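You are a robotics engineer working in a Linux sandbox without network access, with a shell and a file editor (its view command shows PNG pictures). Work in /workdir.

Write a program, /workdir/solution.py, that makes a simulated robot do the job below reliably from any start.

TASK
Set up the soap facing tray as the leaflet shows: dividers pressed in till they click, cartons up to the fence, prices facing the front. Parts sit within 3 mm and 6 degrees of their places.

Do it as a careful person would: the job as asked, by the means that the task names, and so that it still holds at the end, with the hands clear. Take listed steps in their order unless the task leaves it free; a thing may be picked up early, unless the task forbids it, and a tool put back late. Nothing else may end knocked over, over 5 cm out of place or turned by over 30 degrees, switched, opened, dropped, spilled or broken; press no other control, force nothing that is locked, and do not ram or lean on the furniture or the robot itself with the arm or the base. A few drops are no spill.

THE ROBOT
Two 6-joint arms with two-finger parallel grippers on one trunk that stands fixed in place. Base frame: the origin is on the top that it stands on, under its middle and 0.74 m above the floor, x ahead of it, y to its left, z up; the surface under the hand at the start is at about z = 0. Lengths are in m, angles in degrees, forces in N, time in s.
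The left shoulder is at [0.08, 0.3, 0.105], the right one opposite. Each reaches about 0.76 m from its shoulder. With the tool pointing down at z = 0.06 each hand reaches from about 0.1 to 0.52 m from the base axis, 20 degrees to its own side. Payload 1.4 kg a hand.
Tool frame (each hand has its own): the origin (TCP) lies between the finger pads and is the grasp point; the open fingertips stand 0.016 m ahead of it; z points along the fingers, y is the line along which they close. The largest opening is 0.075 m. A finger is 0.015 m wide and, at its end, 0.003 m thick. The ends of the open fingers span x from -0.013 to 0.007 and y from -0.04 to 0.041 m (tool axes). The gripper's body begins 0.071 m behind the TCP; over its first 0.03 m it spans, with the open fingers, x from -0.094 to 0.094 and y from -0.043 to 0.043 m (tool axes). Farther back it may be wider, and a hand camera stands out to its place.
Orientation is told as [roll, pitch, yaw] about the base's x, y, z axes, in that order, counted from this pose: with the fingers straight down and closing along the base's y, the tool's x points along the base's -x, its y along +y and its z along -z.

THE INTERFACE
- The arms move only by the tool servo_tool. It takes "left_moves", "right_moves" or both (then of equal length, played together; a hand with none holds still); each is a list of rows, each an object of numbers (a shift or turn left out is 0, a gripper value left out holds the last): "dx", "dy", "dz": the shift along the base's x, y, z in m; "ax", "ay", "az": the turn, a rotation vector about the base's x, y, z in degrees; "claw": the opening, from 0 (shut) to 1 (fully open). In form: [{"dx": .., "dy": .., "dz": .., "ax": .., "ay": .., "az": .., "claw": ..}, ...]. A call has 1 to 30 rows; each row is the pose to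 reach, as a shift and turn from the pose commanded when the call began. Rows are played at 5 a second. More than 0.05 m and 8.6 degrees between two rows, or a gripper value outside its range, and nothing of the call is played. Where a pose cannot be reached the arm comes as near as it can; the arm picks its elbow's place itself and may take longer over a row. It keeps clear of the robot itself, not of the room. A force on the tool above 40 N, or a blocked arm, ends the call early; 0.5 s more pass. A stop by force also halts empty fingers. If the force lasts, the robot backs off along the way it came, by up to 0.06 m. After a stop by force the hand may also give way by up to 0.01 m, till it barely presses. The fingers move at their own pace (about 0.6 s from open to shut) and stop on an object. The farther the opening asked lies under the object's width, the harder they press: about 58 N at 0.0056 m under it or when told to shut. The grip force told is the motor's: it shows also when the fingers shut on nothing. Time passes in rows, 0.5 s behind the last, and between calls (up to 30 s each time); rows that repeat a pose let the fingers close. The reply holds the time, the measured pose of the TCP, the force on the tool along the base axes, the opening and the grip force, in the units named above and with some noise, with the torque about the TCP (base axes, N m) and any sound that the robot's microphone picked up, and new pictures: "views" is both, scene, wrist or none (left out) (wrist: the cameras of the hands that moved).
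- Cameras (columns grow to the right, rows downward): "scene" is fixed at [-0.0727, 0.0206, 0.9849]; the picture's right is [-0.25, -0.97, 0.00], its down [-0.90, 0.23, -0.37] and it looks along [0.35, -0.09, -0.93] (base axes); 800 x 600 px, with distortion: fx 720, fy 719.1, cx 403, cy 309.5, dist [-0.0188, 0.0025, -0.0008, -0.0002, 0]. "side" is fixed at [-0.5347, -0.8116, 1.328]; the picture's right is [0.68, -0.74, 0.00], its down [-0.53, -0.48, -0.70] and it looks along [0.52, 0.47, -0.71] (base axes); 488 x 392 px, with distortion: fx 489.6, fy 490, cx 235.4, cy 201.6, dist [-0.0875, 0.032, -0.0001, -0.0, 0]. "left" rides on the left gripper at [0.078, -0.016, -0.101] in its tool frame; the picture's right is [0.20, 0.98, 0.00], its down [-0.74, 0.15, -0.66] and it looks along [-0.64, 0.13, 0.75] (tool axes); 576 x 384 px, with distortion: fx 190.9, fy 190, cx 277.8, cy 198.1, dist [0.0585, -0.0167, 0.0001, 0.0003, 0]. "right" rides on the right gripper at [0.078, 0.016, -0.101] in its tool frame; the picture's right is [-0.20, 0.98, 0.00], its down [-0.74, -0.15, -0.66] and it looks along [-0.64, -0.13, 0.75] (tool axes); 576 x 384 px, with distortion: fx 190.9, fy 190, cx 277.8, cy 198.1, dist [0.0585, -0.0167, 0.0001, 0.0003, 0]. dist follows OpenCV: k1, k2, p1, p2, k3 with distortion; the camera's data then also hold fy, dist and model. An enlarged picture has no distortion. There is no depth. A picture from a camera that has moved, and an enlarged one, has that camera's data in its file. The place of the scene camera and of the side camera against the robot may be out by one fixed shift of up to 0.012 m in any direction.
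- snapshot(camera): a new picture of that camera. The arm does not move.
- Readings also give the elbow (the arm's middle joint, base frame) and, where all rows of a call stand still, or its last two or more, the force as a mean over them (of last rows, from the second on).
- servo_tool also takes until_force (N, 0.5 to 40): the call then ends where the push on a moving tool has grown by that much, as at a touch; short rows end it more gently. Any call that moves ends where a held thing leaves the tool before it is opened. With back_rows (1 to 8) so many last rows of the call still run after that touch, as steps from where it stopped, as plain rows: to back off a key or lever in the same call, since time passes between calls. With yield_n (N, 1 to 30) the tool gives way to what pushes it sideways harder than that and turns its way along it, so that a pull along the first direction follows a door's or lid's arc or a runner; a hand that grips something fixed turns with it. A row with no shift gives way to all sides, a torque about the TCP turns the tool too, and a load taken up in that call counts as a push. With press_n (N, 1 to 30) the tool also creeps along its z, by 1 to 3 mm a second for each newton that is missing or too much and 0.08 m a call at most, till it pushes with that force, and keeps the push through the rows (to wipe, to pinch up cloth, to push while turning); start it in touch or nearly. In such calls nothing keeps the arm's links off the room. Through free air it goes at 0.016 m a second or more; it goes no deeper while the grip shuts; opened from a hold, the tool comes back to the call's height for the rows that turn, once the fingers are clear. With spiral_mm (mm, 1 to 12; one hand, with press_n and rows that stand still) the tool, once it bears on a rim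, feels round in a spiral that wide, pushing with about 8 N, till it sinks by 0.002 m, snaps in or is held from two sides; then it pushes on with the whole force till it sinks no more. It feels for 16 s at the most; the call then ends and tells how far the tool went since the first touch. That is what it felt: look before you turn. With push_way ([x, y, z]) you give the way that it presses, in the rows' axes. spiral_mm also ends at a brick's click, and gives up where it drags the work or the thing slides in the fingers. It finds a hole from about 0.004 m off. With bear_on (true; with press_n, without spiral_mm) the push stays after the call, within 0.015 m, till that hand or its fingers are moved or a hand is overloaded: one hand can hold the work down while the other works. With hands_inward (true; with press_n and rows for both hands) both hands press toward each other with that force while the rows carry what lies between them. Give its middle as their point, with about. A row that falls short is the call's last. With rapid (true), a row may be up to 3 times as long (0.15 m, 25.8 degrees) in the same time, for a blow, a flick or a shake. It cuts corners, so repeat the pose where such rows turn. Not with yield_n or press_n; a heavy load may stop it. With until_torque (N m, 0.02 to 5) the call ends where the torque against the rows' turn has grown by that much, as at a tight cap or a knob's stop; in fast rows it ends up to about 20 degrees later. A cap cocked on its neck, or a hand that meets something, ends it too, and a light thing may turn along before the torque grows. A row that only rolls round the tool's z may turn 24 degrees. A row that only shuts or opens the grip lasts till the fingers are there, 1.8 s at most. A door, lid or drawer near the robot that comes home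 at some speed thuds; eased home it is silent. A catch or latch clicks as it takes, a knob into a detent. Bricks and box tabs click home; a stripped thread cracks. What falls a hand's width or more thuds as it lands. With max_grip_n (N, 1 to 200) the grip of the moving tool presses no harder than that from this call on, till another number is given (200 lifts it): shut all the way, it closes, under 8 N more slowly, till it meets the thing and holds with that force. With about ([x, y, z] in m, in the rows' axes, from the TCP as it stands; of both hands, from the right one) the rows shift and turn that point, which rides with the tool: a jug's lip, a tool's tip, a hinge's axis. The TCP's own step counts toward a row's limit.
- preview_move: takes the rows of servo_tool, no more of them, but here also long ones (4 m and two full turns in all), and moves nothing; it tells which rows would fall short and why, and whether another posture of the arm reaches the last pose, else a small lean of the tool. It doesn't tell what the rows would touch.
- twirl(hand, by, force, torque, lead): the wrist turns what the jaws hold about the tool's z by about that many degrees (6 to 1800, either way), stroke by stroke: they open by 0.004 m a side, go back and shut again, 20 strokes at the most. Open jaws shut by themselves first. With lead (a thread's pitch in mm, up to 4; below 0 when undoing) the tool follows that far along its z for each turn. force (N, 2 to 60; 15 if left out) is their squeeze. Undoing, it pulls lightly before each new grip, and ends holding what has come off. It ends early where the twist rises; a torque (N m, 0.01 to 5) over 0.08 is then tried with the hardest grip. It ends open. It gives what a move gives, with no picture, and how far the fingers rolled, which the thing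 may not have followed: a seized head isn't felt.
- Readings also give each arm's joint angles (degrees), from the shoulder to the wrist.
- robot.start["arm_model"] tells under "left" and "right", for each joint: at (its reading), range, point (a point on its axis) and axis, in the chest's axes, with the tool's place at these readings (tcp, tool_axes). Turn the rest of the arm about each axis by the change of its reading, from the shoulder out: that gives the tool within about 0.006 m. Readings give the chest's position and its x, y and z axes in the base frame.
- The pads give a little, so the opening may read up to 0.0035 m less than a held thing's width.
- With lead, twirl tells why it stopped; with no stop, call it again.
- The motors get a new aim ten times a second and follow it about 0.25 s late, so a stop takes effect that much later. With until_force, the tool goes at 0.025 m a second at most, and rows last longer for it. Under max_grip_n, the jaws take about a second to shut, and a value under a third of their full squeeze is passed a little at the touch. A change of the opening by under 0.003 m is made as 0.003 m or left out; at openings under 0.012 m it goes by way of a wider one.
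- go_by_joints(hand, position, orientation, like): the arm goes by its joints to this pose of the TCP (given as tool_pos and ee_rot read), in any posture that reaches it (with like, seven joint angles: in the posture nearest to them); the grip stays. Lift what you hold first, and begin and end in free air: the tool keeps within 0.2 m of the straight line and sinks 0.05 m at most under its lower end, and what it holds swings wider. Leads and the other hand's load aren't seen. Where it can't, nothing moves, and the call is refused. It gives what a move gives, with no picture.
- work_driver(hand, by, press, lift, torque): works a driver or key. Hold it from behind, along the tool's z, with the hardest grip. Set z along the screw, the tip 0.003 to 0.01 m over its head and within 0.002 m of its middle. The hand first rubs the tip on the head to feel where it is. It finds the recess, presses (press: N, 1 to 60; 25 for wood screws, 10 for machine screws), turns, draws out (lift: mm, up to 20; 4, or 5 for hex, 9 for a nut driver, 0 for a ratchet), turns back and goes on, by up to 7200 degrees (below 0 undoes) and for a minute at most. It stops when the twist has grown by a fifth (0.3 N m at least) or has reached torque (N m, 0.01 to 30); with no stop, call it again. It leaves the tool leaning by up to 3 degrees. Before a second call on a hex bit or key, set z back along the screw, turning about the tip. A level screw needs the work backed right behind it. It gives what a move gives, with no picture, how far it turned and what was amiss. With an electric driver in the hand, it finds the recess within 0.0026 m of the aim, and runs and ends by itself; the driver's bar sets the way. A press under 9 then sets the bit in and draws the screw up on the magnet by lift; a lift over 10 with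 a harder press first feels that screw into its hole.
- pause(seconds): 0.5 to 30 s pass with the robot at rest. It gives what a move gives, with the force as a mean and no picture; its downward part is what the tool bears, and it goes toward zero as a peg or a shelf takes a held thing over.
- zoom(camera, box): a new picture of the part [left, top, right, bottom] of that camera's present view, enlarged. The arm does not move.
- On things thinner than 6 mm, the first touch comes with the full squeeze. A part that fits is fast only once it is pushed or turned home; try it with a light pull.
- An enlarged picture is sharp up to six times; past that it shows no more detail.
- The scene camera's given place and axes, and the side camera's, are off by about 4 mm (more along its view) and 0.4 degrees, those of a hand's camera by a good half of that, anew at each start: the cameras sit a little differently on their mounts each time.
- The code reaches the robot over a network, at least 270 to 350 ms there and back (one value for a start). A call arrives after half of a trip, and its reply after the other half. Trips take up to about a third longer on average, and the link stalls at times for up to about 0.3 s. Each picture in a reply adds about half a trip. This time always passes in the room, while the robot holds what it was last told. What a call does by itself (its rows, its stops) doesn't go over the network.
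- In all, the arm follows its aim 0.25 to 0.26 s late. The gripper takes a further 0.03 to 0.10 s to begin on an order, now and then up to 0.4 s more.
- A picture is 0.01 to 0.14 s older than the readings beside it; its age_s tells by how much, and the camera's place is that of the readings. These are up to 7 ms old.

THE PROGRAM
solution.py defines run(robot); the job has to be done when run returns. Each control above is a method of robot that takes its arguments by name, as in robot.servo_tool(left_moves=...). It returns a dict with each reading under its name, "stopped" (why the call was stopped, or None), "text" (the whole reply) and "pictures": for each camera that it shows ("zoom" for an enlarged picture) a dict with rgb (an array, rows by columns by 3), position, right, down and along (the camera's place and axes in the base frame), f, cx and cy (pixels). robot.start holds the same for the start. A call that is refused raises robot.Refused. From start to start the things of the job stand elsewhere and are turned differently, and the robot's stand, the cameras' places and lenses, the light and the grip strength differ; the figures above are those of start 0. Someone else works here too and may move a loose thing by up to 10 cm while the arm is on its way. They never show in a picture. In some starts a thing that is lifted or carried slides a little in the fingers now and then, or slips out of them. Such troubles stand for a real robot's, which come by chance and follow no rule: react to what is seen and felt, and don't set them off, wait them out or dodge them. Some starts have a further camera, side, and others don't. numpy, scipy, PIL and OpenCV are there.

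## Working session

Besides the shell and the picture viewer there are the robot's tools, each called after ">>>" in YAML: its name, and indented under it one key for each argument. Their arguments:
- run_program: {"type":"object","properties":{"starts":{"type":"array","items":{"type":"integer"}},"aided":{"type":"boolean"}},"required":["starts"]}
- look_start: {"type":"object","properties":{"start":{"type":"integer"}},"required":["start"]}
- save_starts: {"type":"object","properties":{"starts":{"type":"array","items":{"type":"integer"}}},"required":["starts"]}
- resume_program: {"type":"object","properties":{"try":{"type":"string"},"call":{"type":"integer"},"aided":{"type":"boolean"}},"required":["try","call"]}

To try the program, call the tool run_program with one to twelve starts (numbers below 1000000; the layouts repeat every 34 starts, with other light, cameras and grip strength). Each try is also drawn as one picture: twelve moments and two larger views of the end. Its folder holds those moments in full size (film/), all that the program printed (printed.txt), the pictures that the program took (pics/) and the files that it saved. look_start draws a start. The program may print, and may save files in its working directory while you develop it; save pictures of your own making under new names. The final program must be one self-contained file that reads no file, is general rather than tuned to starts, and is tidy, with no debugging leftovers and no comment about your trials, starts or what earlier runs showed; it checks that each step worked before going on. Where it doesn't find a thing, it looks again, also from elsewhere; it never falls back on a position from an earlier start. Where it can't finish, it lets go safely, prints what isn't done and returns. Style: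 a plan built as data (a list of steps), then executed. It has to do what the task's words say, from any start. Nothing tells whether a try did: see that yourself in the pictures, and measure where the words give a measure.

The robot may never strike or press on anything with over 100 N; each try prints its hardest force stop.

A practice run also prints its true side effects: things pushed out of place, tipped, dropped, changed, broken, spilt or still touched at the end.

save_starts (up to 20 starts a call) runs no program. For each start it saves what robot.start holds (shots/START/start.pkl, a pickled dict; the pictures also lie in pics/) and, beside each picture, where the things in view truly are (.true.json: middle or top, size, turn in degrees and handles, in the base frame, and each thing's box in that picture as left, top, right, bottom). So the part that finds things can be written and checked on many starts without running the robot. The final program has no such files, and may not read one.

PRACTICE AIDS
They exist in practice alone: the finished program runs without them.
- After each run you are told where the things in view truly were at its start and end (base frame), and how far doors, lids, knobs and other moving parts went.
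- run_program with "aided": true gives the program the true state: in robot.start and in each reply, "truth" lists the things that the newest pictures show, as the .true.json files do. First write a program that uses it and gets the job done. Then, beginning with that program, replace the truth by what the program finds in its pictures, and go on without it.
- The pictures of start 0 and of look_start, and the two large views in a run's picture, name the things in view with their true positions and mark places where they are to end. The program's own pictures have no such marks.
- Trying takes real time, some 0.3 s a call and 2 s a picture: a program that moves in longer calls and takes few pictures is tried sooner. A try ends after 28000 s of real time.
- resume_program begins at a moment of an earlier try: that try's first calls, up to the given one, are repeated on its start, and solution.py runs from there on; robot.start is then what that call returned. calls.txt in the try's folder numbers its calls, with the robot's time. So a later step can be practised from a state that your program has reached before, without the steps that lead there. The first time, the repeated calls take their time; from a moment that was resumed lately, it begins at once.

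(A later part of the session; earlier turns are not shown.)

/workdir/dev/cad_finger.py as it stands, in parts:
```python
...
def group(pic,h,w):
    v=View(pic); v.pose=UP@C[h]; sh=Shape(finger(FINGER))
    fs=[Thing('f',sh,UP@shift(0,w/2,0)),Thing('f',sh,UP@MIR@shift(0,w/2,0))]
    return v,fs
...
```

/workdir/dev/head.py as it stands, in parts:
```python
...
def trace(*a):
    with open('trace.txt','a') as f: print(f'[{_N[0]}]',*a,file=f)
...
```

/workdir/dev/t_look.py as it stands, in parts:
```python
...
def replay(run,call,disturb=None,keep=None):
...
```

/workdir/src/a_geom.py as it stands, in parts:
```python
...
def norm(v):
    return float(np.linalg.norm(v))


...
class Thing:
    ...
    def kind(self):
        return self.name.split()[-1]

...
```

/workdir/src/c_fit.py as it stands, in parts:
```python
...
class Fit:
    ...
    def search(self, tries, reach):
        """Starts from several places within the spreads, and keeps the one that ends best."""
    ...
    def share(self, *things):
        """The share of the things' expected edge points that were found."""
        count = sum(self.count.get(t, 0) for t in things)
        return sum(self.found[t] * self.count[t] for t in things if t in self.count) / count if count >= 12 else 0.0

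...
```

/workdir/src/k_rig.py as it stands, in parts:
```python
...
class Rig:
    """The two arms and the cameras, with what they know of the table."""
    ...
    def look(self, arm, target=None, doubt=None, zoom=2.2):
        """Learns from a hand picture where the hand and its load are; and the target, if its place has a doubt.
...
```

```bash
cd /workdir && cat src/c_fit.py
```

```text
# ---------------------------------------------------------------- pictures

class View:
    """A picture without distortion, in log colours, with its camera's pose."""

    def __init__(self, picture):
        rgb = picture["rgb"]
        self.f, self.c = float(picture["f"]), np.array([picture["cx"], picture["cy"]], float)
        if "dist" in picture:
            lens = np.array([[self.f, 0, self.c[0]], [0, picture["fy"], self.c[1]], [0, 0, 1]])
            plain = np.array([[self.f, 0, self.c[0]], [0, self.f, self.c[1]], [0, 0, 1]])
            maps = cv2.initUndistortRectifyMap(lens, np.array(picture["dist"], float), None, plain,
                                               rgb.shape[1::-1], cv2.CV_32FC1)
            rgb = cv2.remap(rgb, *maps, cv2.INTER_CUBIC, borderMode=cv2.BORDER_REPLICATE)
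        self.rgb = rgb
        self.size = np.array(rgb.shape[1::-1])
        self.soft = cv2.GaussianBlur(rgb.astype(np.float32), (0, 0), 0.7)
        axes = np.array([picture["right"], picture["down"], picture["along"]], float).T
        u, _, vt = np.linalg.svd(axes)
        self.given = frame(u @ vt, picture["position"])
        self.pose = self.given

    def from_above(self):
        """What the camera would show of this view if it looked straight down."""
        above = View({"rgb": np.zeros((720, 720, 3), np.uint8), "f": 170, "cx": 360, "cy": 360,
                      "right": -Y, "down": -X, "along": -Z, "position": self.pose[:3, 3]})
        uv, ahead = self.project(self.pose[:3, 3] + above.rays(np.indices((720, 720))[::-1].transpose(1, 2, 0)))
        above.soft = np.maximum(self.colours(uv), 1) * (self.inside(uv) & (ahead > 0))[..., None]
        above.rgb = above.soft.astype(np.uint8)
        return above

    def project(self, P):
        C = (np.asarray(P) - self.pose[:3, 3]) @ self.pose[:3, :3]
        return self.f * C[..., :2] / np.maximum(C[..., 2:], 1e-3) + self.c, C[..., 2]

    def rays(self, uv):
        xy = (uv - self.c) / self.f
        return np.concatenate([xy, np.ones_like(xy[..., :1])], -1) @ self.pose[:3, :3].T

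    def at_height(self, uv, z):
        d = self.rays(np.asarray(uv, float))
        return self.pose[:3, 3] + d * (z - self.pose[2, 3]) / d[..., 2:]

    def inside(self, uv, margin=2):
        return ((uv > margin) & (uv < self.size - 1 - margin)).all(-1)

    def colours(self, uv):
        flat = uv.reshape(-1, 2).astype(np.float32)
        flat = np.resize(flat, (len(flat) // 1024 + 1, 1024, 2))
        out = cv2.remap(self.soft, flat, None, cv2.INTER_LINEAR, borderMode=cv2.BORDER_REPLICATE)
        return out.reshape(-1, 3)[:uv.size // 2].reshape(uv.shape[:-1] + (3,))


class Camera:
    """Takes pictures and enlarged parts of them. `locate` tells the camera's true pose, given a picture or none.

    `table` is the tone that the table has in them."""

    def __init__(self, call, name, picture, locate):
        self.call, self.name, self.locate, self.table = call, name, locate, np.zeros(3, np.float32)
        self.whole, self.bend, self.kept = View(picture), picture["dist"][:2] if "dist" in picture else (0, 0), []

    def view(self, picture):
        view = View(picture)
        view.pose = self.locate(view)
        return view

    def shot(self):
        self.kept = []
        return self.view(self.call("snapshot", camera=self.name)["pictures"][self.name])

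    def close_up(self, points, most=3.5, anew=False):
        """An enlarged picture that shows the points, as far as the camera does. Earlier ones serve until the next shot."""
        whole = self.whole
        whole.pose = self.locate(None)
        uv, ahead = whole.project(points)
        r2 = np.minimum((((uv - whole.c) / whole.f) ** 2).sum(1, keepdims=True), 3)
        uv = np.clip(whole.c + (uv - whole.c) * (1 + self.bend[0] * r2 + self.bend[1] * r2 ** 2), 0, whole.size - 1)
        lo, hi = uv.min(0), uv.max(0)
        size = np.rint(whole.size * np.clip(((hi - lo + 30) / whole.size).max(), 1 / most, 1))
        self.kept = [] if anew else self.kept
        for corner, span, view in self.kept:
            if span[0] < 1.3 * size[0] and (corner <= np.maximum(lo - 10, 0)).all() and (corner + span >= np.minimum(hi + 10, whole.size)).all():
                view.pose = whole.pose
                return view
        corner = np.clip(np.rint((lo + hi - size) / 2), 0, whole.size - size)
        reply = self.call("zoom", camera=self.name, box=[int(v) for v in (*corner, *(corner + size))])
        self.kept.append((corner, size, self.view(reply["pictures"]["zoom"])))
        return self.kept[-1][2]


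def cast(view, things, uv):
    """For each pixel: the depth, the thing's number, the paint and the normal of what is seen there."""
    eye, d = view.pose[:3, 3], view.rays(uv)
    depth = np.where(d[:, 2] < -1e-6, -eye[2] / np.minimum(d[:, 2], -1e-6), 9.0)
    owner, paint = np.full(len(uv), -1), np.zeros(len(uv), int)
    normal = np.tile(Z, (len(uv), 1))
    order = np.argsort(uv[:, 0])
    us, vs = uv[order, 0], uv[order, 1]
    for k, thing in enumerate(things):
        R = thing.pose[:3, :3]
        local_eye = (eye - thing.pose[:3, 3]) @ R
        spots, ahead = view.project(apply(thing.pose, thing.shape.corners))
        first = 0
        for s in thing.shape.solids:
            part = slice(first, first + len(s.corners))
            first = part.stop
            if ahead[part].max() < 0.005:
                continue
            lo, hi = spots[part].min(0), spots[part].max(0)
            a, b = np.searchsorted(us, (lo[0], hi[0]))
            idx = order[a:b][(vs[a:b] >= lo[1]) & (vs[a:b] <= hi[1])]
            if not len(idx):
                continue
            normals = s.planes[:, :3] @ R.T
            rate = d[idx] @ normals.T
            t = -(s.planes[:, :3] @ local_eye + s.planes[:, 3]) / np.where(np.abs(rate) < 1e-9, 1e-9, rate)
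            enter = np.where(rate < 0, t, -9.0)
            near, far = enter.max(1), np.where(rate >= 0, t, 9.0).min(1)
            hit = (near < far) & (near > 0) & (near < depth[idx])
            idx = idx[hit]
            depth[idx], owner[idx], paint[idx] = near[hit], k, PAINT_NUMBER[s.paint]
            normal[idx] = normals[enter[hit].argmax(1)]
    return depth, owner, paint, normal


def expected_tone(paint, normal):
    level = np.clip(normal[:, 2:], 0, 1)
    return PAINT_TONE[paint, 0] * level + PAINT_TONE[paint, 1] * (1 - level)


def agreement(change, way):
    """How far a change of tone goes a given way; much less if it also goes across."""
    return (change * way).sum(-1) ** 3 / np.maximum((change ** 2).sum(-1), 1e-6)


GRAZE = 0.13


class Edges:
    """The points on the things' edges that should show in a view, and the colour step across each.

    The lines on a face that is seen edge-on run together. Near a hand, a face may be in its shadow or in the sun:
    the step at a fold may go either way, and one between paints may be that of level faces, or only one of hue."""

    def __init__(self, view, things, chosen, pitch=4.0):
        P, W, who, line = [np.zeros((0, 3))], [np.zeros((0, 3))], [np.zeros(0, int)], [np.zeros(0, int)]
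        for k, thing in enumerate(things):
            if thing in chosen:
                P.append(apply(thing.pose, thing.shape.points))
                W.append(thing.shape.ways @ thing.pose[:3, :3].T)
                who.append(np.full(len(P[-1]), k))
                line.append(thing.shape.lines + 10000 * k)
        P, W, who, line = np.vstack(P), np.vstack(W), np.concatenate(who), np.concatenate(line)
        uv, z = view.project(P)
        along = view.project(P + 1.5 * MM * W)[0] - uv
        length = np.linalg.norm(along, axis=1)
        keep = view.inside(uv, 3) & (z > 0.02) & (np.arange(len(P)) * 0.618034 % 1 < length / pitch)
        P, uv, z, who, line, along = P[keep], uv[keep], z[keep], who[keep], line[keep], unit(along[keep])
        n = along[:, ::-1] * (1, -1)
        both = [v.reshape((2, len(P)) + v.shape[1:]) for v in cast(view, things, np.vstack([uv + 0.4 * n, uv - 0.4 * n]))]
        depth, owner, paint, normal = both
        near = np.abs(depth - z) < 4 * z / view.f
        step = expected_tone(paint[0], normal[0]) - expected_tone(paint[1], normal[1])
        same = paint[0] == paint[1]
        shaded = ~same & (normal[..., 2] < 0.7).any(0)
        step[shaded, 0] /= 1 + 2 * np.linalg.norm(step[shaded, 1:], axis=1)
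        facing = (normal * unit(view.pose[:3, 3] - P)).sum(2) > GRAZE
        keep = ((owner == who) & near & facing).any(0) & (depth > z - 6 * z / view.f).all(0)
        keep &= (np.linalg.norm(step, axis=1) > 0.14) & (paint != PAINT_NUMBER["unknown"]).all(0)
        self.view, self.P, self.uv, self.z, self.n, self.who = view, P[keep], uv[keep], z[keep], n[keep], who[keep]
        self.size = np.linalg.norm(step[keep], axis=1)
        self.step = unit(step[keep]).astype(np.float32)
        self.trust = np.where(same[keep], 0.5, 1.0)
        from_hand = np.min([np.linalg.norm(self.P - t.place, axis=1) for t in things if t.name == "hand"] + [np.ones(len(self.P))], 0)
        self.either = same[keep] & (from_hand < 0.06)
        level = (PAINT_TONE[paint[0], 0] - PAINT_TONE[paint[1], 0])[keep].astype(np.float32) * (from_hand < 0.2)[:, None]
        self.sunlit, self.hue = unit(level), unit(level[:, 1:]) * (np.linalg.norm(level[:, 1:], axis=1) > 0.15)[:, None]
        self.first = np.diff(line[keep], prepend=-1) > 0

    def pull(self):
        """How many pixels each point moves across its edge, per metre that it moves in space."""
        v = self.view
        g = np.c_[self.n * v.f, -(self.n * (self.uv - v.c)).sum(1)] / self.z[:, None]
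        return g @ v.pose[:3, :3].T

    def profile(self, reach):
        """How well the picture shows the expected step at each whole pixel across the edge. Highlights are paler."""
        offsets = np.arange(-reach - 1, reach + 2)
        spots = self.uv[:, None] + offsets[:, None] * self.n[:, None]
        along = self.n[:, None, ::-1] * (1.2, -1.2)
        rgb = (self.view.colours(spots) + self.view.colours(spots + along) + self.view.colours(spots - along)) / 3
        t = tone(rgb)
        change = t[:, 2:] - t[:, :-2]
        vivid = np.clip((252 - np.maximum(rgb[:, 2:], rgb[:, :-2]).max(2, keepdims=True)) / 35, 0.3, 1) ** np.float32((0, 1, 1))
        match = agreement(change, unit(self.step[:, None] * vivid))
        match = np.maximum(match, -match * self.either[:, None])
        if self.sunlit.any():
            match = np.max([match, 0.7 * agreement(change, unit(self.sunlit[:, None] * vivid)), 0.6 * agreement(change[..., 1:], self.hue[:, None])], 0)
        match *= self.view.inside(spots[:, 1:-1], 1)
        return match, np.linalg.norm(rgb[:, 2:] - rgb[:, :-2], axis=2)


class Freedom:
    """Lets things or views move together: the spreads (or covariance) of three shifts and three turns in a frame."""

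    def __init__(self, members, where, spread):
        self.members, self.where = list(members), where
        spread = np.asarray(spread, float)
        self.spread = np.linalg.cholesky(spread + 1e-13 * np.eye(6)) if spread.ndim == 2 else np.diag(spread + 1e-7)
        self.value = np.zeros(6)

    @property
    def change(self):
        return self.spread @ self.value

    def motion(self):
        return self.where @ frame(rot(self.change[3:]), self.change[:3]) @ inv(self.where)

    def columns(self, edges, things):
        sign = np.array([t in self.members for t in things], float)[edges.who] - (edges.view in self.members)
        g, R = edges.pull() * sign[:, None], self.where[:3, :3]
        return np.c_[g @ R, cross(edges.P - apply(self.where, self.change[:3]), g) @ R] @ self.spread


class Fit:
    """Moves the freedoms (inner ones first) until the chosen things' edges lie on those in the views."""

    def __init__(self, views, things, chosen, freedoms, tries=0, pitch=4.0, reach=None):
        self.views, self.things, self.chosen, self.freedoms = views, things, chosen, freedoms
        self.before = {member: member.pose for f in freedoms for member in f.members}
        self.rng = np.random.default_rng(0)
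        self.found, self.count, self.score, self.cover = {}, {}, 0.0, np.eye(6 * len(freedoms))
        if not self.expect(pitch * 1.5):
            return
        reach = reach or int(np.clip(2.6 * np.percentile(np.linalg.norm(self.J, axis=1), 85) + 1, 4, 45))
        self.measure(reach)
        self.settle(self.search(tries, reach))
        for last, r in enumerate((min(reach, 5), 3)):
            if not self.expect(pitch):
                return
            self.measure(r)
            self.settle(self.value, widths=(1.2, 0.8) if last else (2.0, 1.3, 1.0))
        self.judge()

    @property
    def value(self):
        return np.concatenate([f.value for f in self.freedoms])

    def expect(self, pitch):
        """Lists the edge points that should show; tells whether there are enough."""
        self.edges = [e for e in (Edges(v, self.things, self.chosen, pitch) for v in self.views) if len(e.P)]
        if sum(len(e.P) for e in self.edges) < 8:
            return False
        self.J = np.vstack([np.hstack([f.columns(e, self.things) for f in self.freedoms]) for e in self.edges])
        return True

    def measure(self, reach):
        """Finds the likeliest steps within so many pixels of each edge point."""
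        profiles = [e.profile(reach + 1) for e in self.edges]
        match, slope = (np.vstack(v) for v in zip(*profiles))
        self.trust = np.concatenate([e.trust for e in self.edges])
        self.who = np.concatenate([e.who for e in self.edges])
        self.firsts = np.flatnonzero(np.concatenate([e.first for e in self.edges]))
        self.firmness = np.concatenate([1 / (0.3 ** 2 + (0.15 * MM * e.view.f / e.z[e.first]) ** 2) for e in self.edges])
        size = np.concatenate([e.size for e in self.edges])
        mid = match[:, 1:-1]
        peak = (mid >= match[:, :-2]) & (mid > match[:, 2:])
        strength = mid / np.minimum(0.04 + 0.12 * size, 0.2)[:, None]
        self.weight = np.where(peak, strength ** 3 / (1 + strength ** 3), 0) * (0.5 + 0.5 * mid / (mid.max(1, keepdims=True) + 1e-6))
        slope = np.where((slope[:, 1:-1] > slope[:, :-2] * 0.7) & (slope[:, 1:-1] > slope[:, 2:] * 0.7), 1, 0)[..., None] * np.stack(
            [slope[:, :-2], slope[:, 1:-1], slope[:, 2:]], -1)
        bend = np.maximum(2 * slope[..., 1] - slope[..., 0] - slope[..., 2], 1e-6)
        self.spot = np.arange(-reach, reach + 1) + np.clip(0.5 * (slope[..., 2] - slope[..., 0]) / bend, -0.9, 0.9)
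        best = np.argsort(-self.weight, axis=1)[:, :max(3, reach // 3)]
        self.peaks = np.take_along_axis(self.spot, best, 1), np.take_along_axis(self.weight, best, 1)

    def improve(self, value, start, width):
        """One step towards the edges that lie within about `width` pixels; gives the new value and its score.

        The points of one edge share an error, so a long edge counts for little more than a short one."""
        spot, weight = self.peaks
        off = spot - (self.J @ (value - start))[:, None]
        near = weight * np.exp(-0.5 * (off / width) ** 2)
        total = near.sum(1)
        gain = self.trust * total / (total + 0.15) / (1.2 * width) ** 2
        rows = np.c_[self.J, (near * off).sum(1) / (total + 1e-9)]
        sums = np.add.reduceat(rows * gain[:, None], self.firsts)
        normal = rows.T @ (rows * gain[:, None]) - sums.T @ (sums / (self.firmness + np.add.reduceat(gain, self.firsts))[:, None])
        self.cover = normal[:-1, :-1] + np.eye(len(value))
        step = np.linalg.solve(self.cover, normal[:-1, -1] - value)
        self.near = near.max(1)
        return value + step, float(self.trust @ self.near) - 1.0 * float(value @ value)

    def search(self, tries, reach):
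        """Starts from several places within the spreads, and keeps the one that ends best."""
        start = self.value
        seeds = [start]
        if tries:
            draws = self.rng.normal(size=(60 * tries, len(start)))
            rows = self.rng.permutation(len(self.J))[:300]
            blur = max(1.5, reach / 7)
            spot, weight = (v[rows] for v in self.peaks)
            grid = np.arange(-reach, reach + 1)
            table = (weight[..., None] * np.exp(-0.5 * ((spot[..., None] - grid) / blur) ** 2)).max(1)
            table = np.pad(table * self.trust[rows, None], ((0, 0), (1, 1)))
            cells = np.clip(np.rint(draws @ self.J[rows].T).astype(int) + reach + 1, 0, 2 * reach + 2)
            seeds += list(start + draws[np.argsort(-table[np.arange(len(rows)), cells].sum(1))[:tries]])
        results = []
        for k, value in enumerate(seeds):
            width = reach / 2.5 if k == 0 else max(2.5, reach / 5)
            while width > 1.3:
                value, score = self.improve(value, start, width)
                width *= 0.8
            for _ in range(2):
                value, score = self.improve(value, start, 1.3)
            results.append((score, k, value))
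        if tries:
            value = start
            for width in (2.0, 1.6, 1.3, 1.3):
                value, score = self.improve(value, start, width)
            results.append((score, -1, value))
        return max(results, key=lambda r: r[0])[2]

    def settle(self, value, widths=(1.3,)):
        start = self.value
        for width in widths:
            for _ in range(2):
                value, self.score = self.improve(value, start, width)
        self.undo()
        for k, f in enumerate(self.freedoms):
            f.value = value[6 * k:6 * k + 6]
            for member in f.members:
                member.pose = f.motion() @ member.pose

    def undo(self):
        for member, pose in self.before.items():
            member.pose = pose

    def judge(self):
        for k in set(self.who):
            mine = self.who == k
            self.count[self.things[k]] = int(mine.sum())
            self.found[self.things[k]] = float(np.average(self.near[mine] > 0.2, weights=self.trust[mine]))

    def share(self, *things):
        """The share of the things' expected edge points that were found."""
        count = sum(self.count.get(t, 0) for t in things)
        return sum(self.found[t] * self.count[t] for t in things if t in self.count) / count if count >= 12 else 0.0

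    def doubt(self, freedom):
        """The covariance that is left of a freedom's shifts and turns."""
        k = 6 * self.freedoms.index(freedom)
        return freedom.spread @ np.linalg.inv(self.cover)[k:k + 6, k:k + 6] @ freedom.spread.T
```

```bash
cd /workdir && cat src/d_kin.py
```

```text
# ---------------------------------------------------------------- arm geometry

TOOL_DOWN = np.diag([-1.0, 1.0, -1.0])


def signed_angle(a, b, axis):
    return np.arctan2(cross(a, b) @ axis, b @ a - (a @ axis) * (b @ axis))


def turns(axis, angles):
    """Rotation matrices about one axis."""
    K, angles = cross(np.eye(3), axis), np.asarray(angles)[..., None, None]
    return np.eye(3) + np.sin(angles) * K + (1 - np.cos(angles)) * (K @ K)


class Chain:
    """An arm's joints: a turntable, three parallel pitch joints, and a wrist of two crossing joints."""

    def __init__(self, start, side):
        model = start["arm_model"][side]
        chest = frame(np.array(start["chest axes"], float).T, start["chest position"])
        self.used = [k for k, (lo, hi) in enumerate(model["range"]) if hi > lo]
        self.at = np.array(model["at"])[self.used] * DEG
        self.lo, self.hi = np.array(model["range"])[self.used].T * DEG
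        self.points = apply(chest, np.array(model["point"])[self.used])
        self.axes = unit(np.array(model["axis"])[self.used] @ chest[:3, :3].T)
        u, _, vt = np.linalg.svd(np.array(model["tool_axes"], float).T)
        self.tool = chest @ frame(u @ vt, model["tcp"])
        self.ahead = unit(cross(self.axes[1], Z))
        wrist = self.points[5] + self.axes[5] * ((self.points[4] - self.points[5]) @ self.axes[5])
        self.wrist = apply(inv(self.tool), wrist)
        self.flat = [complex((p - self.points[0]) @ self.ahead, p[2]) for p in (*self.points[1:4], wrist)]
        straight = self.at[2] + np.angle((self.flat[2] - self.flat[1]) / (self.flat[1] - self.flat[0]))
        self.least, self.most = self.lo.copy(), self.hi.copy()
        self.least[2], self.least[4], self.most[4] = straight + 10 * DEG, 15 * DEG, 165 * DEG

    def forward(self, q):
        """The tool's pose, and a point and the axis of each joint; for one posture or many."""
        q = np.asarray(q)
        R, p, points, axes = np.broadcast_to(np.eye(3), q.shape[:-1] + (3, 3)), np.zeros(q.shape[:-1] + (3,)), [], []
        for k, (point, axis) in enumerate(zip(self.points, self.axes)):
            points.append(R @ point + p)
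            axes.append(R @ axis)
            R = R @ turns(axis, q[..., k] - self.at[k])
            p = points[-1] - R @ point
        T = np.zeros(q.shape[:-1] + (4, 4))
        T[..., :3, :3], T[..., :3, 3], T[..., 3, 3] = R, p, 1
        return T @ self.tool, np.stack(points, -2), np.stack(axes, -2)

    def pose(self, q):
        return self.forward(q)[0]

    def jacobian(self, q):
        T, points, axes = self.forward(q)
        return np.c_[cross(axes, T[:3, 3] - points), axes].T

    def solve(self, T):
        """The joint angles for tool poses, with the elbow up. Out of reach, the arm is straight."""
        wrist = T[..., :3, :3] @ self.wrist + T[..., :3, 3] - self.points[0] * (1, 1, 0)
        swing = wrap(np.arctan2(wrist[..., 1], wrist[..., 0]) - heading(self.ahead))
        R = turns(Z, -swing) @ T[..., :3, :3]
        side, z0 = self.axes[1], self.tool[:3, 2]
        pitch = signed_angle(z0, R[..., 2], side)
        shoulder, elbow, knuckle, centre = self.flat
        reach = np.hypot(wrist[..., 0], wrist[..., 1]) + 1j * wrist[..., 2] + (knuckle - centre) * np.exp(-1j * pitch) - shoulder
        a, b, d = abs(elbow - shoulder), abs(knuckle - elbow), np.abs(reach)
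        upper = a * reach / d * np.exp(1j * np.arccos(np.clip((a * a + d * d - b * b) / (2 * a * d), -1, 1)))
        first, second = -np.angle(upper / (elbow - shoulder)), -np.angle((reach - upper) / (knuckle - elbow))
        R = turns(side, -pitch) @ R
        lean = signed_angle(z0, R[..., 2], self.axes[4])
        roll = signed_angle(self.tool[:3, 0], (turns(self.axes[4], -lean) @ R)[..., 0], self.axes[5])
        q = self.at + np.stack([swing * self.axes[0, 2], first, second - first, pitch - second, lean, roll], -1)
        middle = (self.lo + self.hi) / 2
        return middle + wrap(q - middle)

    def margin(self, q):
        """How far the nearest joint is from the end of its useful range."""
        return np.minimum(q - self.least, self.most - q).min(-1)


def link_solid(a, b, radius):
    """An eight-sided bar from a to b."""
    along = unit(b - a)
    side = unit(cross(along, Z + 0.01 * X))
    ring = [radius * (np.cos(t) * side + np.sin(t) * cross(along, side)) for t in np.arange(8) * np.pi / 4]
    return Solid([(p + r) / MM for p in (a - 0.7 * radius * along, b + 0.7 * radius * along) for r in ring], "unknown", False)


def arm_shape(chain, q):
    """The arm's links, from its foot to its wrist, in the base frame."""
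    _, points, _ = chain.forward(q)
    bends = [points[0] * (1, 1, 0), *points[1:4]]
    return Shape([link_solid(a, b, r) for a, b, r in zip(bends, bends[1:], (0.06, 0.055, 0.055))])
```

```bash
cd /workdir && cat src/g_arm.py | head -130; cat dev/lib.py; cat dev/t_look.py; python - <<'E'
import cv2,numpy as np
ims=[cv2.imread(f'/workdir/runs/028_start{a}/looks/{b:04d}.jpg') for a,b in ((46,28),(46,32),(50,23),(50,27))]
print([i.shape for i in ims])
cv2.imwrite('/workdir/v/a.png',np.vstack([np.hstack(ims[:2]),np.hstack(ims[2:])]))
E
```

```text
# ---------------------------------------------------------------- the arms

class Trouble(Exception):
    """A step did not go as planned; the things have to be looked at again."""


class Offset:
    """A Kalman filter for how the tool truly lies against its reading.

    Its states: the joints' offsets, their sag, a shift and turn of the foot, a shift in the tool,
    and a further offset of each joint that holds only near the last posture."""

    SPREAD = np.r_[[1.3 * DEG] * 6, [0.6 * DEG] * 4, [6 * MM] * 3, [0.3 * DEG] * 3, [1.2 * MM] * 3, [0.22 * DEG] * 6]

    def __init__(self, chain, q):
        self.chain, self.last = chain, q
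        self.state, self.cover = np.zeros(len(self.SPREAD)), np.diag(self.SPREAD ** 2)

    def weight(self, q):
        """How much of its greatest load each of the four middle joints bears."""
        T, points, axes = self.chain.forward(q)
        lever = cross(T[..., None, :3, 3] - 0.1 * T[..., None, :3, 2] - points[..., 1:5, :], -Z)
        return (lever * axes[..., 1:5, :]).sum(-1) / (0.4, 0.3, 0.1, 0.1)

    def nearness(self, q):
        return np.exp(-((q - self.last) ** 2).sum(-1, keepdims=True))

    def bend(self, q):
        bend = self.state[:6] + self.nearness(q) * self.state[-6:]
        bend[..., 1:5] += self.weight(q) * self.state[6:10]
        return bend

    def ends(self):
        foot = shift(*self.chain.points[0])
        return moved(foot, self.state[10:16]) @ inv(foot), shift(*self.state[16:19])

    def pose(self, q):
        """The true poses of the tool at these readings."""
        foot, tip = self.ends()
        return foot @ self.chain.pose(q + self.bend(q)) @ tip

    def joints(self, T):
        """The readings that put the tool at these true poses."""
        foot, tip = self.ends()
        q = self.chain.solve(inv(foot) @ T @ inv(tip))
        return q - self.bend(q - self.bend(q))

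    def basis(self, q):
        T, J = self.pose(q), self.chain.jacobian(q + self.bend(q))
        foot = np.r_[cross(np.eye(3), T[:3, 3] - self.chain.points[0]).T, np.eye(3)]
        return np.c_[J, J[:, 1:5] * self.weight(q), np.eye(6, 3), foot, np.r_[T[:3, :3], np.zeros((3, 3))], J]

    def expect(self, q):
        """Moves the filter to this posture; gives the covariance of the tool's pose there."""
        fade = np.r_[np.ones(len(self.SPREAD) - 6), np.repeat(self.nearness(q), 6)]
        fresh = (1 - fade ** 2) * self.SPREAD ** 2
        fresh[-6:] += (0.08 * DEG) ** 2
        self.state, self.cover, self.last = self.state * fade, self.cover * np.outer(fade, fade) + np.diag(fresh), q
        return self.basis(q) @ self.cover @ self.basis(q).T

    def learn(self, T, cover):
        """Takes in the tool's pose as a picture showed it, with the covariance that was left."""
        H = self.basis(self.last)
        before = H @ self.cover @ H.T
        gain = self.cover @ H.T @ np.linalg.inv(before)
        for _ in range(2):
            self.state = self.state + gain @ gap(self.pose(self.last), T)
        self.cover = self.cover - gain @ (before - cover) @ gain.T


class Arm:
    """Moves one arm. Its joints stick, so each is commanded ahead of its goal by a lead that is learnt on the way."""

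    STIFFNESS = np.array([80, 80, 80, 10, 10, 10.0])
    SCATTER = np.array([0.1, 0.15, 0.22, 0.12, 0.1, 0.1]) * DEG
    CHOICES = np.array([[k >> j & 1 for j in range(6)] for k in range(64)], bool)
    FULL = 0.075

    def __init__(self, call, start, side):
        self.call, self.side, self.sign = call, side, 1 if side == "left" else -1
        self.chain = Chain(start, side)
        self.read(start)
        self.camera = Camera(call, side, start["pictures"][side], self.locate)
        self.mount = self.given_mount = inv(self.chain.pose(self.q)) @ self.camera.whole.given
        self.offset = Offset(self.chain, self.q)
        self.aim, self.in_step, self.parked = self.q, False, False
        self.ahead = np.array([0.3, 0.65, 1.0, 0.35, 0.35, 0.45]) * DEG
        self.behind = np.array([-0.3, -1.3, -0.6, -0.75, -0.35, -0.45]) * DEG
        self.load, self.leg, self.shut, self.unsure, self.failures = None, None, False, False, 0
        self.grip = self.first_grip = np.eye(4)

    def read(self, reply):
        if f"{self.side}_tool_pos" in reply:
            turned = Rotation.from_euler("xyz", reply[f"{self.side}_ee_rot"], degrees=True).as_matrix()
            self.q = self.chain.solve(frame(turned @ TOOL_DOWN, reply[f"{self.side}_tool_pos"]))
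            self.opening, self.squeeze = reply[f"{self.side}_gripper_width"], reply[f"{self.side}_grip_force"]
            self.force, self.torque = (np.array(reply[f"{self.side}_{name}"]) for name in ("contact_force", "torque"))

    def locate(self, view):
        """The hand camera's true pose. A picture brings a fresh reading of the arm with it."""
        if view:
            self.q = self.chain.solve(view.given @ inv(self.given_mount))
        return self.pose @ self.mount

    @property
    def pose(self):
        return self.offset.pose(self.q)

    @property
    def has_lost(self):
        """Whether the load has left the fingers: they are slack then, or shut on nothing."""
        return bool(self.load) and (self.squeeze < 4 or self.opening < 0.35 * self.leg.width)

    def joints(self, T):
        q = self.offset.joints(T)
        return q, self.chain.margin(q)

    def body(self, q=None, opening=None):
        """The hand and the arm's links as things."""
        q = self.q if q is None else q
        hand = hand_shape(self.sign, round((self.opening if opening is None else opening) / MM))
        return [Thing("hand", self.offset.pose(q), hand), Thing("arm", np.eye(4), arm_shape(self.chain, q))]

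    def jump(self, q):
        """Goes to a posture by the robot's own way, after which the commanded pose is known exactly."""
        T = self.chain.pose(q)
        angles = Rotation.from_matrix(T[:3, :3] @ TOOL_DOWN).as_euler("xyz", degrees=True)
        like = np.zeros(7)
        like[self.chain.used] = q / DEG
import glob,sys,time,pickle,json
sys.path.insert(0,'/workdir/dev')
SCORES=[]
def trace(*a):
    if len(sys.argv)==2: print(*a)
for _f in sorted(glob.glob('/workdir/src/*.py')): exec(compile(open(_f).read(),_f,'exec'))
from mont import mont
from truth import truth,start
def overlay(view,things,chosen=None,scale=1,gamma=1.0,im=None,col=(0,255,0)):
    if im is None:
        im=(255*(view.rgb[...,::-1]/255.)**gamma).astype(np.uint8)
        im=cv2.resize(im,None,fx=scale,fy=scale,interpolation=cv2.INTER_CUBIC)
    e=Edges(view,things,chosen or things,pitch=2)
    for u in e.uv:
        x,y=np.rint((u+.5)*scale-.5).astype(int); im[y:y+1+(scale>1),x:x+1+(scale>1)]=col
    return im
def true_things(T):
    out=[]
    for t in T:
        n=t['name']; c=t['centre']; P=shift(*c)@turn(Z,t['yaw']*DEG)
        if 'base' in n: out.append(Thing('tray',shift(c[0],c[1],0)@turn(Z,t['yaw']*DEG)))
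        elif 'ticket' in n: out.append(Thing(n.split()[0]+' ticket',P@turn(X,-t['tilt']*DEG)))
        elif 'carton' in n: out.append(Thing(n.split()[0]+' carton',P))
        else: out.append(Thing(n.split()[-1],P))
    return out
def logcall(*a): pass
def loglook(*a): pass
def save_case(*a): pass
def offline(run,call,kind='states',robot=None):
    g={}; src=open('/workdir/dev/head.py').read(); exec(src[src.index('_ARMKEYS='):src.index('def seat_error')],globals()); globals().update(_pk=pickle,_N=[0],_OFF=[1])
    return load_state(robot,run,call,kind)
np.set_printoptions(linewidth=200,suppress=True,precision=2)
def seat_error(*a): return ''
import os
def picture_of(run,call):
    d=f'/workdir/runs/{run}'; calls=[int(l.split()[0]) for l in open(d+'/texts.txt') if l.split()[1] in('zoom','snapshot')]
    files=sorted((f for f in glob.glob(d+'/pics/*.json') if not os.path.basename(f).startswith('000')),key=lambda f:int(os.path.basename(f).split('_')[0]))
    f=files[calls.index(call)]; P=json.load(open(f)); P['rgb']=cv2.imread(f[:-4]+'png')[...,::-1].copy(); return P
"""replays looks: t_look.py 'run call call ...' -> v/a.png with found (green) and missed (red) edge points"""
from fake import *
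import lib
def replay(run,call,disturb=None,keep=None):
    J=offline(run,call,'cases',robot=Replay); arm=J.arms[J.S['arm']]
    arm.offset.expect(arm.q); V=View(picture_of(run,call)); V.pose=arm.locate(V); arm.camera.close_up=lambda *a,**k: V
    target=None if J.S['target'] is None else J.world.things[J.S['target']]
    if disturb: disturb(J,arm,target)
    got={}
    def loglook(rig,arm,view,things,fit,seen): got.update(view=view,things=things,fit=fit,seen=seen)
    lib.loglook=loglook; Rig.look.__globals__['loglook']=loglook
    J.look(arm,target,J.S['doubt'],J.S['zoom']); return J,arm,target,got
if __name__=='__main__':
    run,*calls=sys.argv[1].split(); ims=[]
    for c in calls:
        J,arm,target,g=replay(run,int(c)); fit=g['fit']; e=fit.edges[0]; im=cv2.resize(g['view'].rgb[...,::-1],None,fx=1.3,fy=1.3)
        for u,n in zip(e.uv,fit.near): cv2.circle(im,tuple(np.rint(u*1.3).astype(int).tolist()),1,(0,255,0) if n>.2 else (0,0,255),-1)
        ims.append(im); print(c,g['seen'],' '.join(f'{t.kind[:3]}:{fit.share(t):.2f}' for t in fit.chosen))
    mont(ims,'/workdir/v/a.png',2)
[(384, 576, 3), (384, 576, 3), (384, 576, 3), (384, 576, 3)]
```

View /workdir/v/a.png

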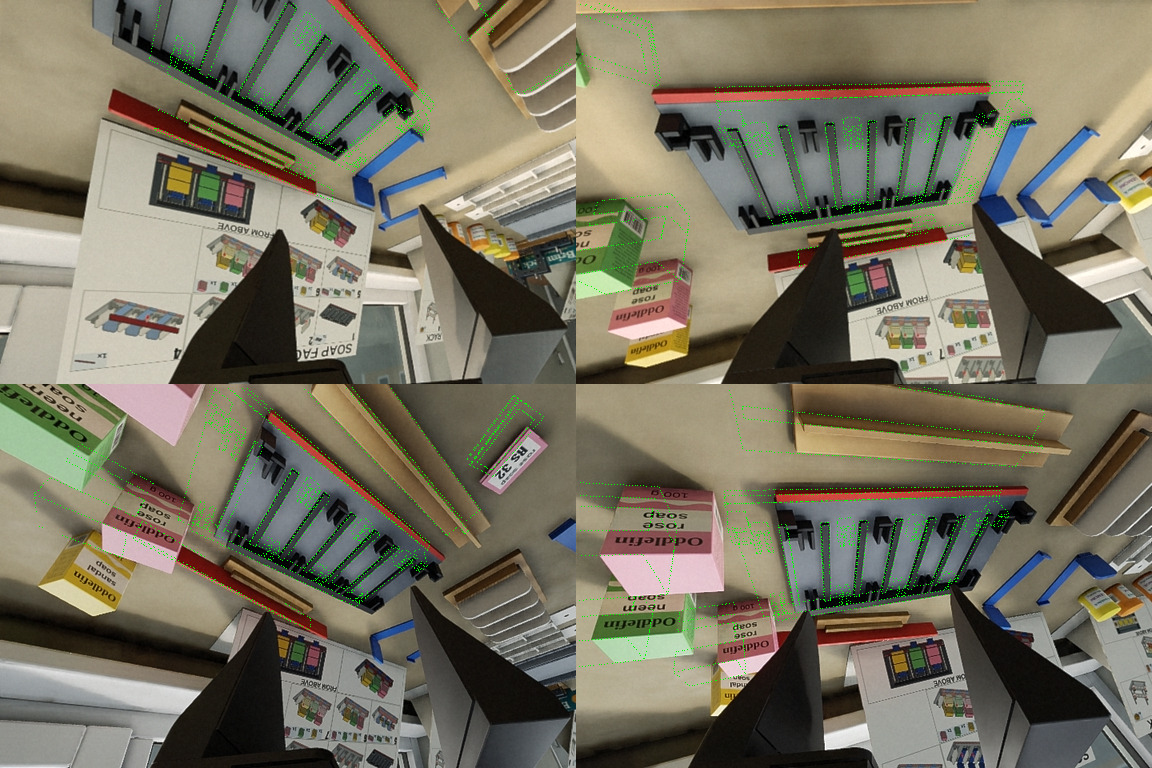

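```bash
cd /workdir && export OMP_NUM_THREADS=1 && cat dev/fake.py | head -60; cat > /tmp/t1.py <<'E'
import sys; sys.argv=['x','y','z']; sys.path.insert(0,'/workdir/dev')
from t_look import *
import t_look,time
G=Rig.look.__globals__; F0=G['Fit']
for run,call in (('028_start46',28),('028_start50',23),('027_start41',19)):
  for tries,reach in ((10,None),(40,None),(10,70),(40,70),(100,70)):
    def F(v,t,c,f,tries_=0,**k):
        if 'tries' in k and len(f)>1 and k['tries']==10: k.update(tries=tries,reach=reach)
        elif tries_: k['tries']=tries_
        return F0(v,t,c,f,**k)
    G['Fit']=F; t0=time.time()
    J,arm,target,g=replay(run,call); fit=g['fit']
    print(run,tries,reach,' '.join(f'{t.kind[:3]}:{fit.share(t):.2f}' for t in fit.chosen),np.round(fit.freedoms[-1].change*([1e3]*3+[57.3]*3),1),np.round(norm(fit.freedoms[-1].value),1),round(time.time()-t0,1))
E
python /tmp/t1.py
```

```text
"""Offline stand-in for the scene camera, from the saved tiles."""
from lib import *
def dec(p): return {**p,'rgb':cv2.imdecode(p['rgb'],1)}
class FakeCam:
    def __init__(s,n):
        D=s.D=pickle.load(open(f'/workdir/parked/{n}.pkl','rb')); s.scene=dec(D['scene']); s.zooms=0
        s.start={**D['start'],'pictures':{c:dec(p) for c,p in D['start']['pictures'].items()}}
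        v=View(s.scene); s.k=k=3.2; s.big=cv2.resize(v.rgb,None,fx=k,fy=k,interpolation=cv2.INTER_CUBIC); s.f=v.f*k; s.c=(v.c+.5)*k-.5
        for p in D['tiles']:
            t=View(dec(p)); r=s.f/t.f; M=np.array([[r,0,s.c[0]-r*t.c[0]],[0,r,s.c[1]-r*t.c[1]]])
            w=cv2.warpAffine(t.rgb,M,s.big.shape[1::-1],flags=cv2.INTER_CUBIC); m=np.zeros(t.rgb.shape[:2],np.uint8); m[20:-20,20:-20]=1
            m=cv2.warpAffine(m,M,s.big.shape[1::-1],flags=cv2.INTER_NEAREST)>0; s.big[m]=w[m]
    def snapshot(s,camera): return {'pictures':{'scene':s.scene},'stopped':None}
    def zoom(s,camera,box):
        s.zooms+=1; l,t,r,b=box; z=800/(r-l); p={k:v for k,v in s.scene.items() if k not in('dist','fy')}
        p['f']=s.scene['f']*z; p['cx']=(s.scene['cx']+.5-l)*z-.5; p['cy']=(s.scene['cy']+.5-t)*z-.5; q=p['f']/s.f
        p['rgb']=cv2.warpAffine(s.big,np.array([[q,0,p['cx']-q*s.c[0]],[0,q,p['cy']-q*s.c[1]]]),(800,int((b-t)*z)),flags=cv2.INTER_CUBIC)
        return {'pictures':{'zoom':p},'stopped':None}
class Replay(FakeCam):
    """the scene snapshot of a run at a call, with the zooms that followed it"""
    class Refused(Exception): pass
    def __init__(s,run,call):
        L={int(l.split()[0]):l for l in open(f'/workdir/runs/{run}/texts.txt')}
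        call=min(k for k in L if k>=call and 'snapshot' in L[k][:20]); s.scene=picture_of(run,call); s.zooms=0
        v=View(s.scene); s.k=k=3.5; s.big=cv2.resize(v.rgb,None,fx=k,fy=k,interpolation=cv2.INTER_CUBIC); s.f=v.f*k; s.c=(v.c+.5)*k-.5
        while ' zoom ' in L.get(call+1,'') and 'scene' in L[call+1][:60]:
            call+=1; t=View(picture_of(run,call)); r=s.f/t.f; M=np.array([[r,0,s.c[0]-r*t.c[0]],[0,r,s.c[1]-r*t.c[1]]])
            w=cv2.warpAffine(t.rgb,M,s.big.shape[1::-1],flags=cv2.INTER_CUBIC); m=np.zeros(t.rgb.shape[:2],np.uint8); m[10:-10,10:-10]=1
            m=cv2.warpAffine(m,M,s.big.shape[1::-1],flags=cv2.INTER_NEAREST)>0; s.big[m]=w[m]
    def snapshot(s,camera): return {**FakeCam.snapshot(s,camera),'text':''}
    def zoom(s,camera,box): return {**FakeCam.zoom(s,camera,box),'text':''}
028_start46 10 None rai:0.46 fen:0.73 div:0.31 sta:0.68 tra:0.56 [ -1.1 -10.2   9.8   3.4  -3.6   3. ] 4.4 0.2
028_start46 40 None rai:0.49 fen:0.73 div:0.31 sta:0.68 tra:0.56 [ -1.1 -10.2   9.7   3.4  -3.6   3. ] 4.5 0.2
028_start46 10 70 rai:0.49 fen:0.73 div:0.31 sta:0.68 tra:0.56 [ -1.1 -10.2   9.6   3.4  -3.6   3. ] 4.5 0.2
028_start46 40 70 rai:0.82 fen:0.96 div:0.90 sta:0.98 tra:0.91 [ 0.1 25.1  9.   3.3 -4.   2.9] 3.3 0.3
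028_start46 100 70 rai:0.82 fen:0.96 div:0.90 sta:0.98 tra:0.91 [ 0.1 25.1  9.   3.3 -4.   2.9] 3.3 0.5
028_start50 10 None rai:0.51 tic:0.17 car:0.29 fen:0.44 tra:0.52 [  5.8   7.2 -11.2  -5.4   4.3  -2.1] 5.4 0.2
028_start50 40 None rai:0.47 tic:0.17 car:0.29 fen:0.44 tra:0.52 [  5.7   7.2 -11.3  -5.4   4.3  -2.1] 5.3 0.3
028_start50 10 70 rai:0.49 tic:0.85 car:0.85 fen:0.81 tra:0.91 [  9.6 -27.2 -10.4  -5.5   5.2  -2.1] 4.9 0.2
028_start50 40 70 rai:0.49 tic:0.85 car:0.85 fen:0.81 tra:0.91 [  9.6 -27.2 -10.4  -5.5   5.2  -2.1] 4.9 0.3
028_start50 100 70 rai:0.49 tic:0.85 car:0.85 fen:0.81 tra:0.91 [  9.6 -27.2 -10.4  -5.5   5.2  -2.1] 4.9 0.6
027_start41 10 None div:0.56 tic:0.04 tic:0.48 sle:0.91 tra:0.74 [10.  16.6 -8.   7.8  2.8 -1.2] 5.7 0.1
027_start41 40 None div:0.05 tic:0.16 tic:0.48 sle:0.79 tra:0.84 [ 11.8  20.5 -10.9   7.    2.5  -1.9] 5.2 0.2
027_start41 10 70 div:0.12 tic:0.86 tic:0.54 sle:0.78 tra:0.88 [ 12.6  21.8 -12.4   6.8   2.3  -2.3] 5.1 0.2
027_start41 40 70 div:0.12 tic:0.86 tic:0.54 sle:0.78 tra:0.88 [ 12.6  21.8 -12.4   6.8   2.3  -2.3] 5.1 0.3
027_start41 100 70 div:0.12 tic:0.86 tic:0.54 sle:0.78 tra:0.88 [ 12.6  21.8 -12.4   6.8   2.3  -2.3] 5.1 0.5
```

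```bash
cd /workdir && export OMP_NUM_THREADS=1 && cat > /tmp/t2.py <<'E'
import re,glob,numpy as np
np.set_printoptions(linewidth=200,suppress=True,precision=2)
first=[];S=[]
for d in sorted(glob.glob('/workdir/runs/0[12][0-9]_*')):
    try: L=[l for l in open(d+'/trace.txt') if '] look ' in l]
    except: continue
    if not L or int(L[0][1:].split(']')[0])>60: continue
    for s in 'lr':
        l=[x for x in L if f'look {s} ' in x]
        if l:
            h=np.array(re.search(r'hand \[([^\]]*)\]',l[0]).group(1).split(),float); first.append(h*((1,1,1,1,1,1) if s=='l' else (1,-1,1,-1,1,-1)))
    if d[-12:] in ('/028_start46','/028_start50') or d.split('/')[-1]<'025': continue
    for l in L:
        m=re.search(r'tra:([\d.]+)/(\d+)',l)
        if m and int(m.group(2))>=300: S.append((float(m.group(1)),int(m.group(2)),d[-11:],l[:120]))
first=np.array(first); print(len(first),first.mean(0),first.std(0),np.abs(first).max(0))
s=np.array([x[0] for x in S]); print(len(s),np.percentile(s,[0,0.5,1,2,5,25,50]))
for x in sorted(S)[:25]: print(x[2],x[3].strip())
E
python /tmp/t2.py
```

```text
76 [-1.48  3.78 -2.53  1.3   0.54  0.04] [6.33 8.12 4.19 2.11 1.97 2.57] [13.5 25.8 12.6  7.7  5.1  5. ]
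1044 [0.54 0.56 0.57 0.61 0.66 0.75 0.81]
027_start41 [638] look r OK sle:0.77/169 fen:0.76/25 tic:0.94/64 div:0.69/164 tra:0.54/384 tic:0.62/60 hand [ 1.5  0.   0.3  0.  -0.
027_start41 [564] look r OK sle:0.78/173 fen:0.83/19 tic:1.00/63 div:0.69/160 tra:0.55/392 tic:0.57/60 hand [ 1.1 -0.7  0.5 -0.  -0.
027_start41 [592] look r OK sle:0.76/174 fen:0.71/22 tic:0.94/62 div:0.73/165 tra:0.55/393 tic:0.52/60 hand [ 1.4 -1.  -0.1 -0.  -0.
027_start41 [609] look r OK sle:0.77/185 fen:0.62/29 div:0.72/163 div:0.69/117 tra:0.55/418 tic:0.56/52 hand [ 0.9 -0.3 -0.2  0.  -0
027_start41 [1030] look r OK tra:0.56/304 car:1.00/54 sle:0.87/142 div:0.87/87 car:0.90/210 hand [-0.  -0.5 -0.1 -0.1 -0.  -0.1] par
027_start41 [624] look r OK sle:0.77/168 fen:0.42/36 tic:0.88/63 div:0.71/166 tra:0.56/398 tic:0.59/60 hand [ 1.1 -1.2 -0.4 -0.  -0.
028_start52 [551] look r OK sle:0.15/52 div:0.94/67 div:0.95/70 sle:0.97/61 tra:0.57/323 car:0.89/291 hand [ 0.7  0.4 -0.7  0.1  0.1
027_start41 [769] look r OK tic:1.00/21 car:0.98/214 div:1.00/53 div:0.89/38 tra:0.57/370 car:0.93/261 hand [-0.8 -0.2 -0.8 -0.2  0.
027_start41 [614] look r OK sle:0.76/173 fen:0.53/36 tic:0.98/63 div:0.71/167 tra:0.57/390 tic:0.57/60 hand [ 0.9 -0.   0.3  0.  -0.
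027_start41 [584] look r OK sle:0.78/177 fen:0.60/25 tic:0.95/60 div:0.71/165 tra:0.57/396 tic:0.52/60 hand [ 1.1  0.4  0.3  0.  -0.
027_start41 [597] look r OK sle:0.79/182 fen:0.66/27 div:0.68/162 div:0.66/116 tra:0.57/404 tic:0.53/52 hand [ 1.2 -1.1  0.1 -0.  -0
027_start41 [1081] look r OK tra:0.57/586 car:0.94/94 sle:0.89/109 div:0.90/82 car:0.73/212 hand [ 0.2 -1.8  0.4 -0.1  0.  -0.4] par
027_start41 [1082] look r OK tra:0.57/592 car:0.92/93 sle:0.89/108 div:0.91/83 car:0.73/214 hand [-0.1 -0.2  0.1 -0.  -0.  -0. ] par
027_start41 [1070] look r OK car:1.00/14 sle:0.85/118 div:0.99/73 div:0.90/76 tra:0.57/860 car:0.89/125 hand [-1.   1.7 -0.2  0.   0
027_start53 [749] look r OK sle:0.52/56 div:0.98/61 div:0.96/74 sle:0.90/61 tra:0.58/320 car:0.94/274 hand [ 0.2  1.  -1.   0.1  0.1
027_start41 [569] look r OK sle:0.79/176 fen:0.63/24 div:0.64/165 tic:0.99/60 tra:0.59/397 tic:0.53/52 hand [ 1.1 -0.7 -0.2 -0.  -0.
027_start41 [579] look r OK fen:0.69/20 sle:0.79/176 div:0.68/163 tic:0.98/61 tra:0.59/402 tic:0.55/53 hand [ 1.2 -1.1 -0.2 -0.  -0.
027_start41 [636] look r OK sle:0.75/171 fen:0.50/41 tic:0.91/60 div:0.67/166 tra:0.60/402 tic:0.60/52 hand [ 1.2  0.5  0.   0.  -0.
027_start45 [243] look l OK div:0.99/86 div:0.95/118 sle:0.79/156 div:0.98/101 tra:0.60/595 sle:0.79/159 hand [-0.9  0.3  0.7 -0.1
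025_start13 [687] look r OK sle:0.73/56 div:0.72/66 div:1.00/73 sle:0.94/111 tra:0.61/309 car:0.93/261 hand [-0.3  0.9 -1.8  0.1  0.
025_start24 [536] look r OK sle:0.42/48 div:1.00/62 div:0.98/68 sle:0.87/67 tra:0.61/321 car:0.97/265 hand [-0.5 -0.3 -0.8 -0.1  0.2
027_start41 [945] look r OK car:1.00/28 sle:0.89/114 div:0.98/69 div:0.97/74 tra:0.61/654 car:0.95/140 hand [-0.   0.5 -0.5  0.   0.
028_start49 [602] look r OK sle:0.30/52 div:0.94/68 div:1.00/70 sle:0.96/59 tra:0.62/304 car:0.90/272 hand [ 0.5  1.3 -0.6  0.4  0.1
027_start41 [1031] look r OK tra:0.62/307 car:0.97/54 sle:0.78/142 div:0.91/96 car:0.90/210 hand [ 0.  -0.  -0.1 -0.  -0.  -0.1] par
027_start41 [451] look r OK tra:0.62/347 div:0.97/96 fen:0.77/24 sta:0.72/49 car:0.92/246 hand [ 0.7 -0.5 -0.1 -0.   0.1 -0.1] part
```

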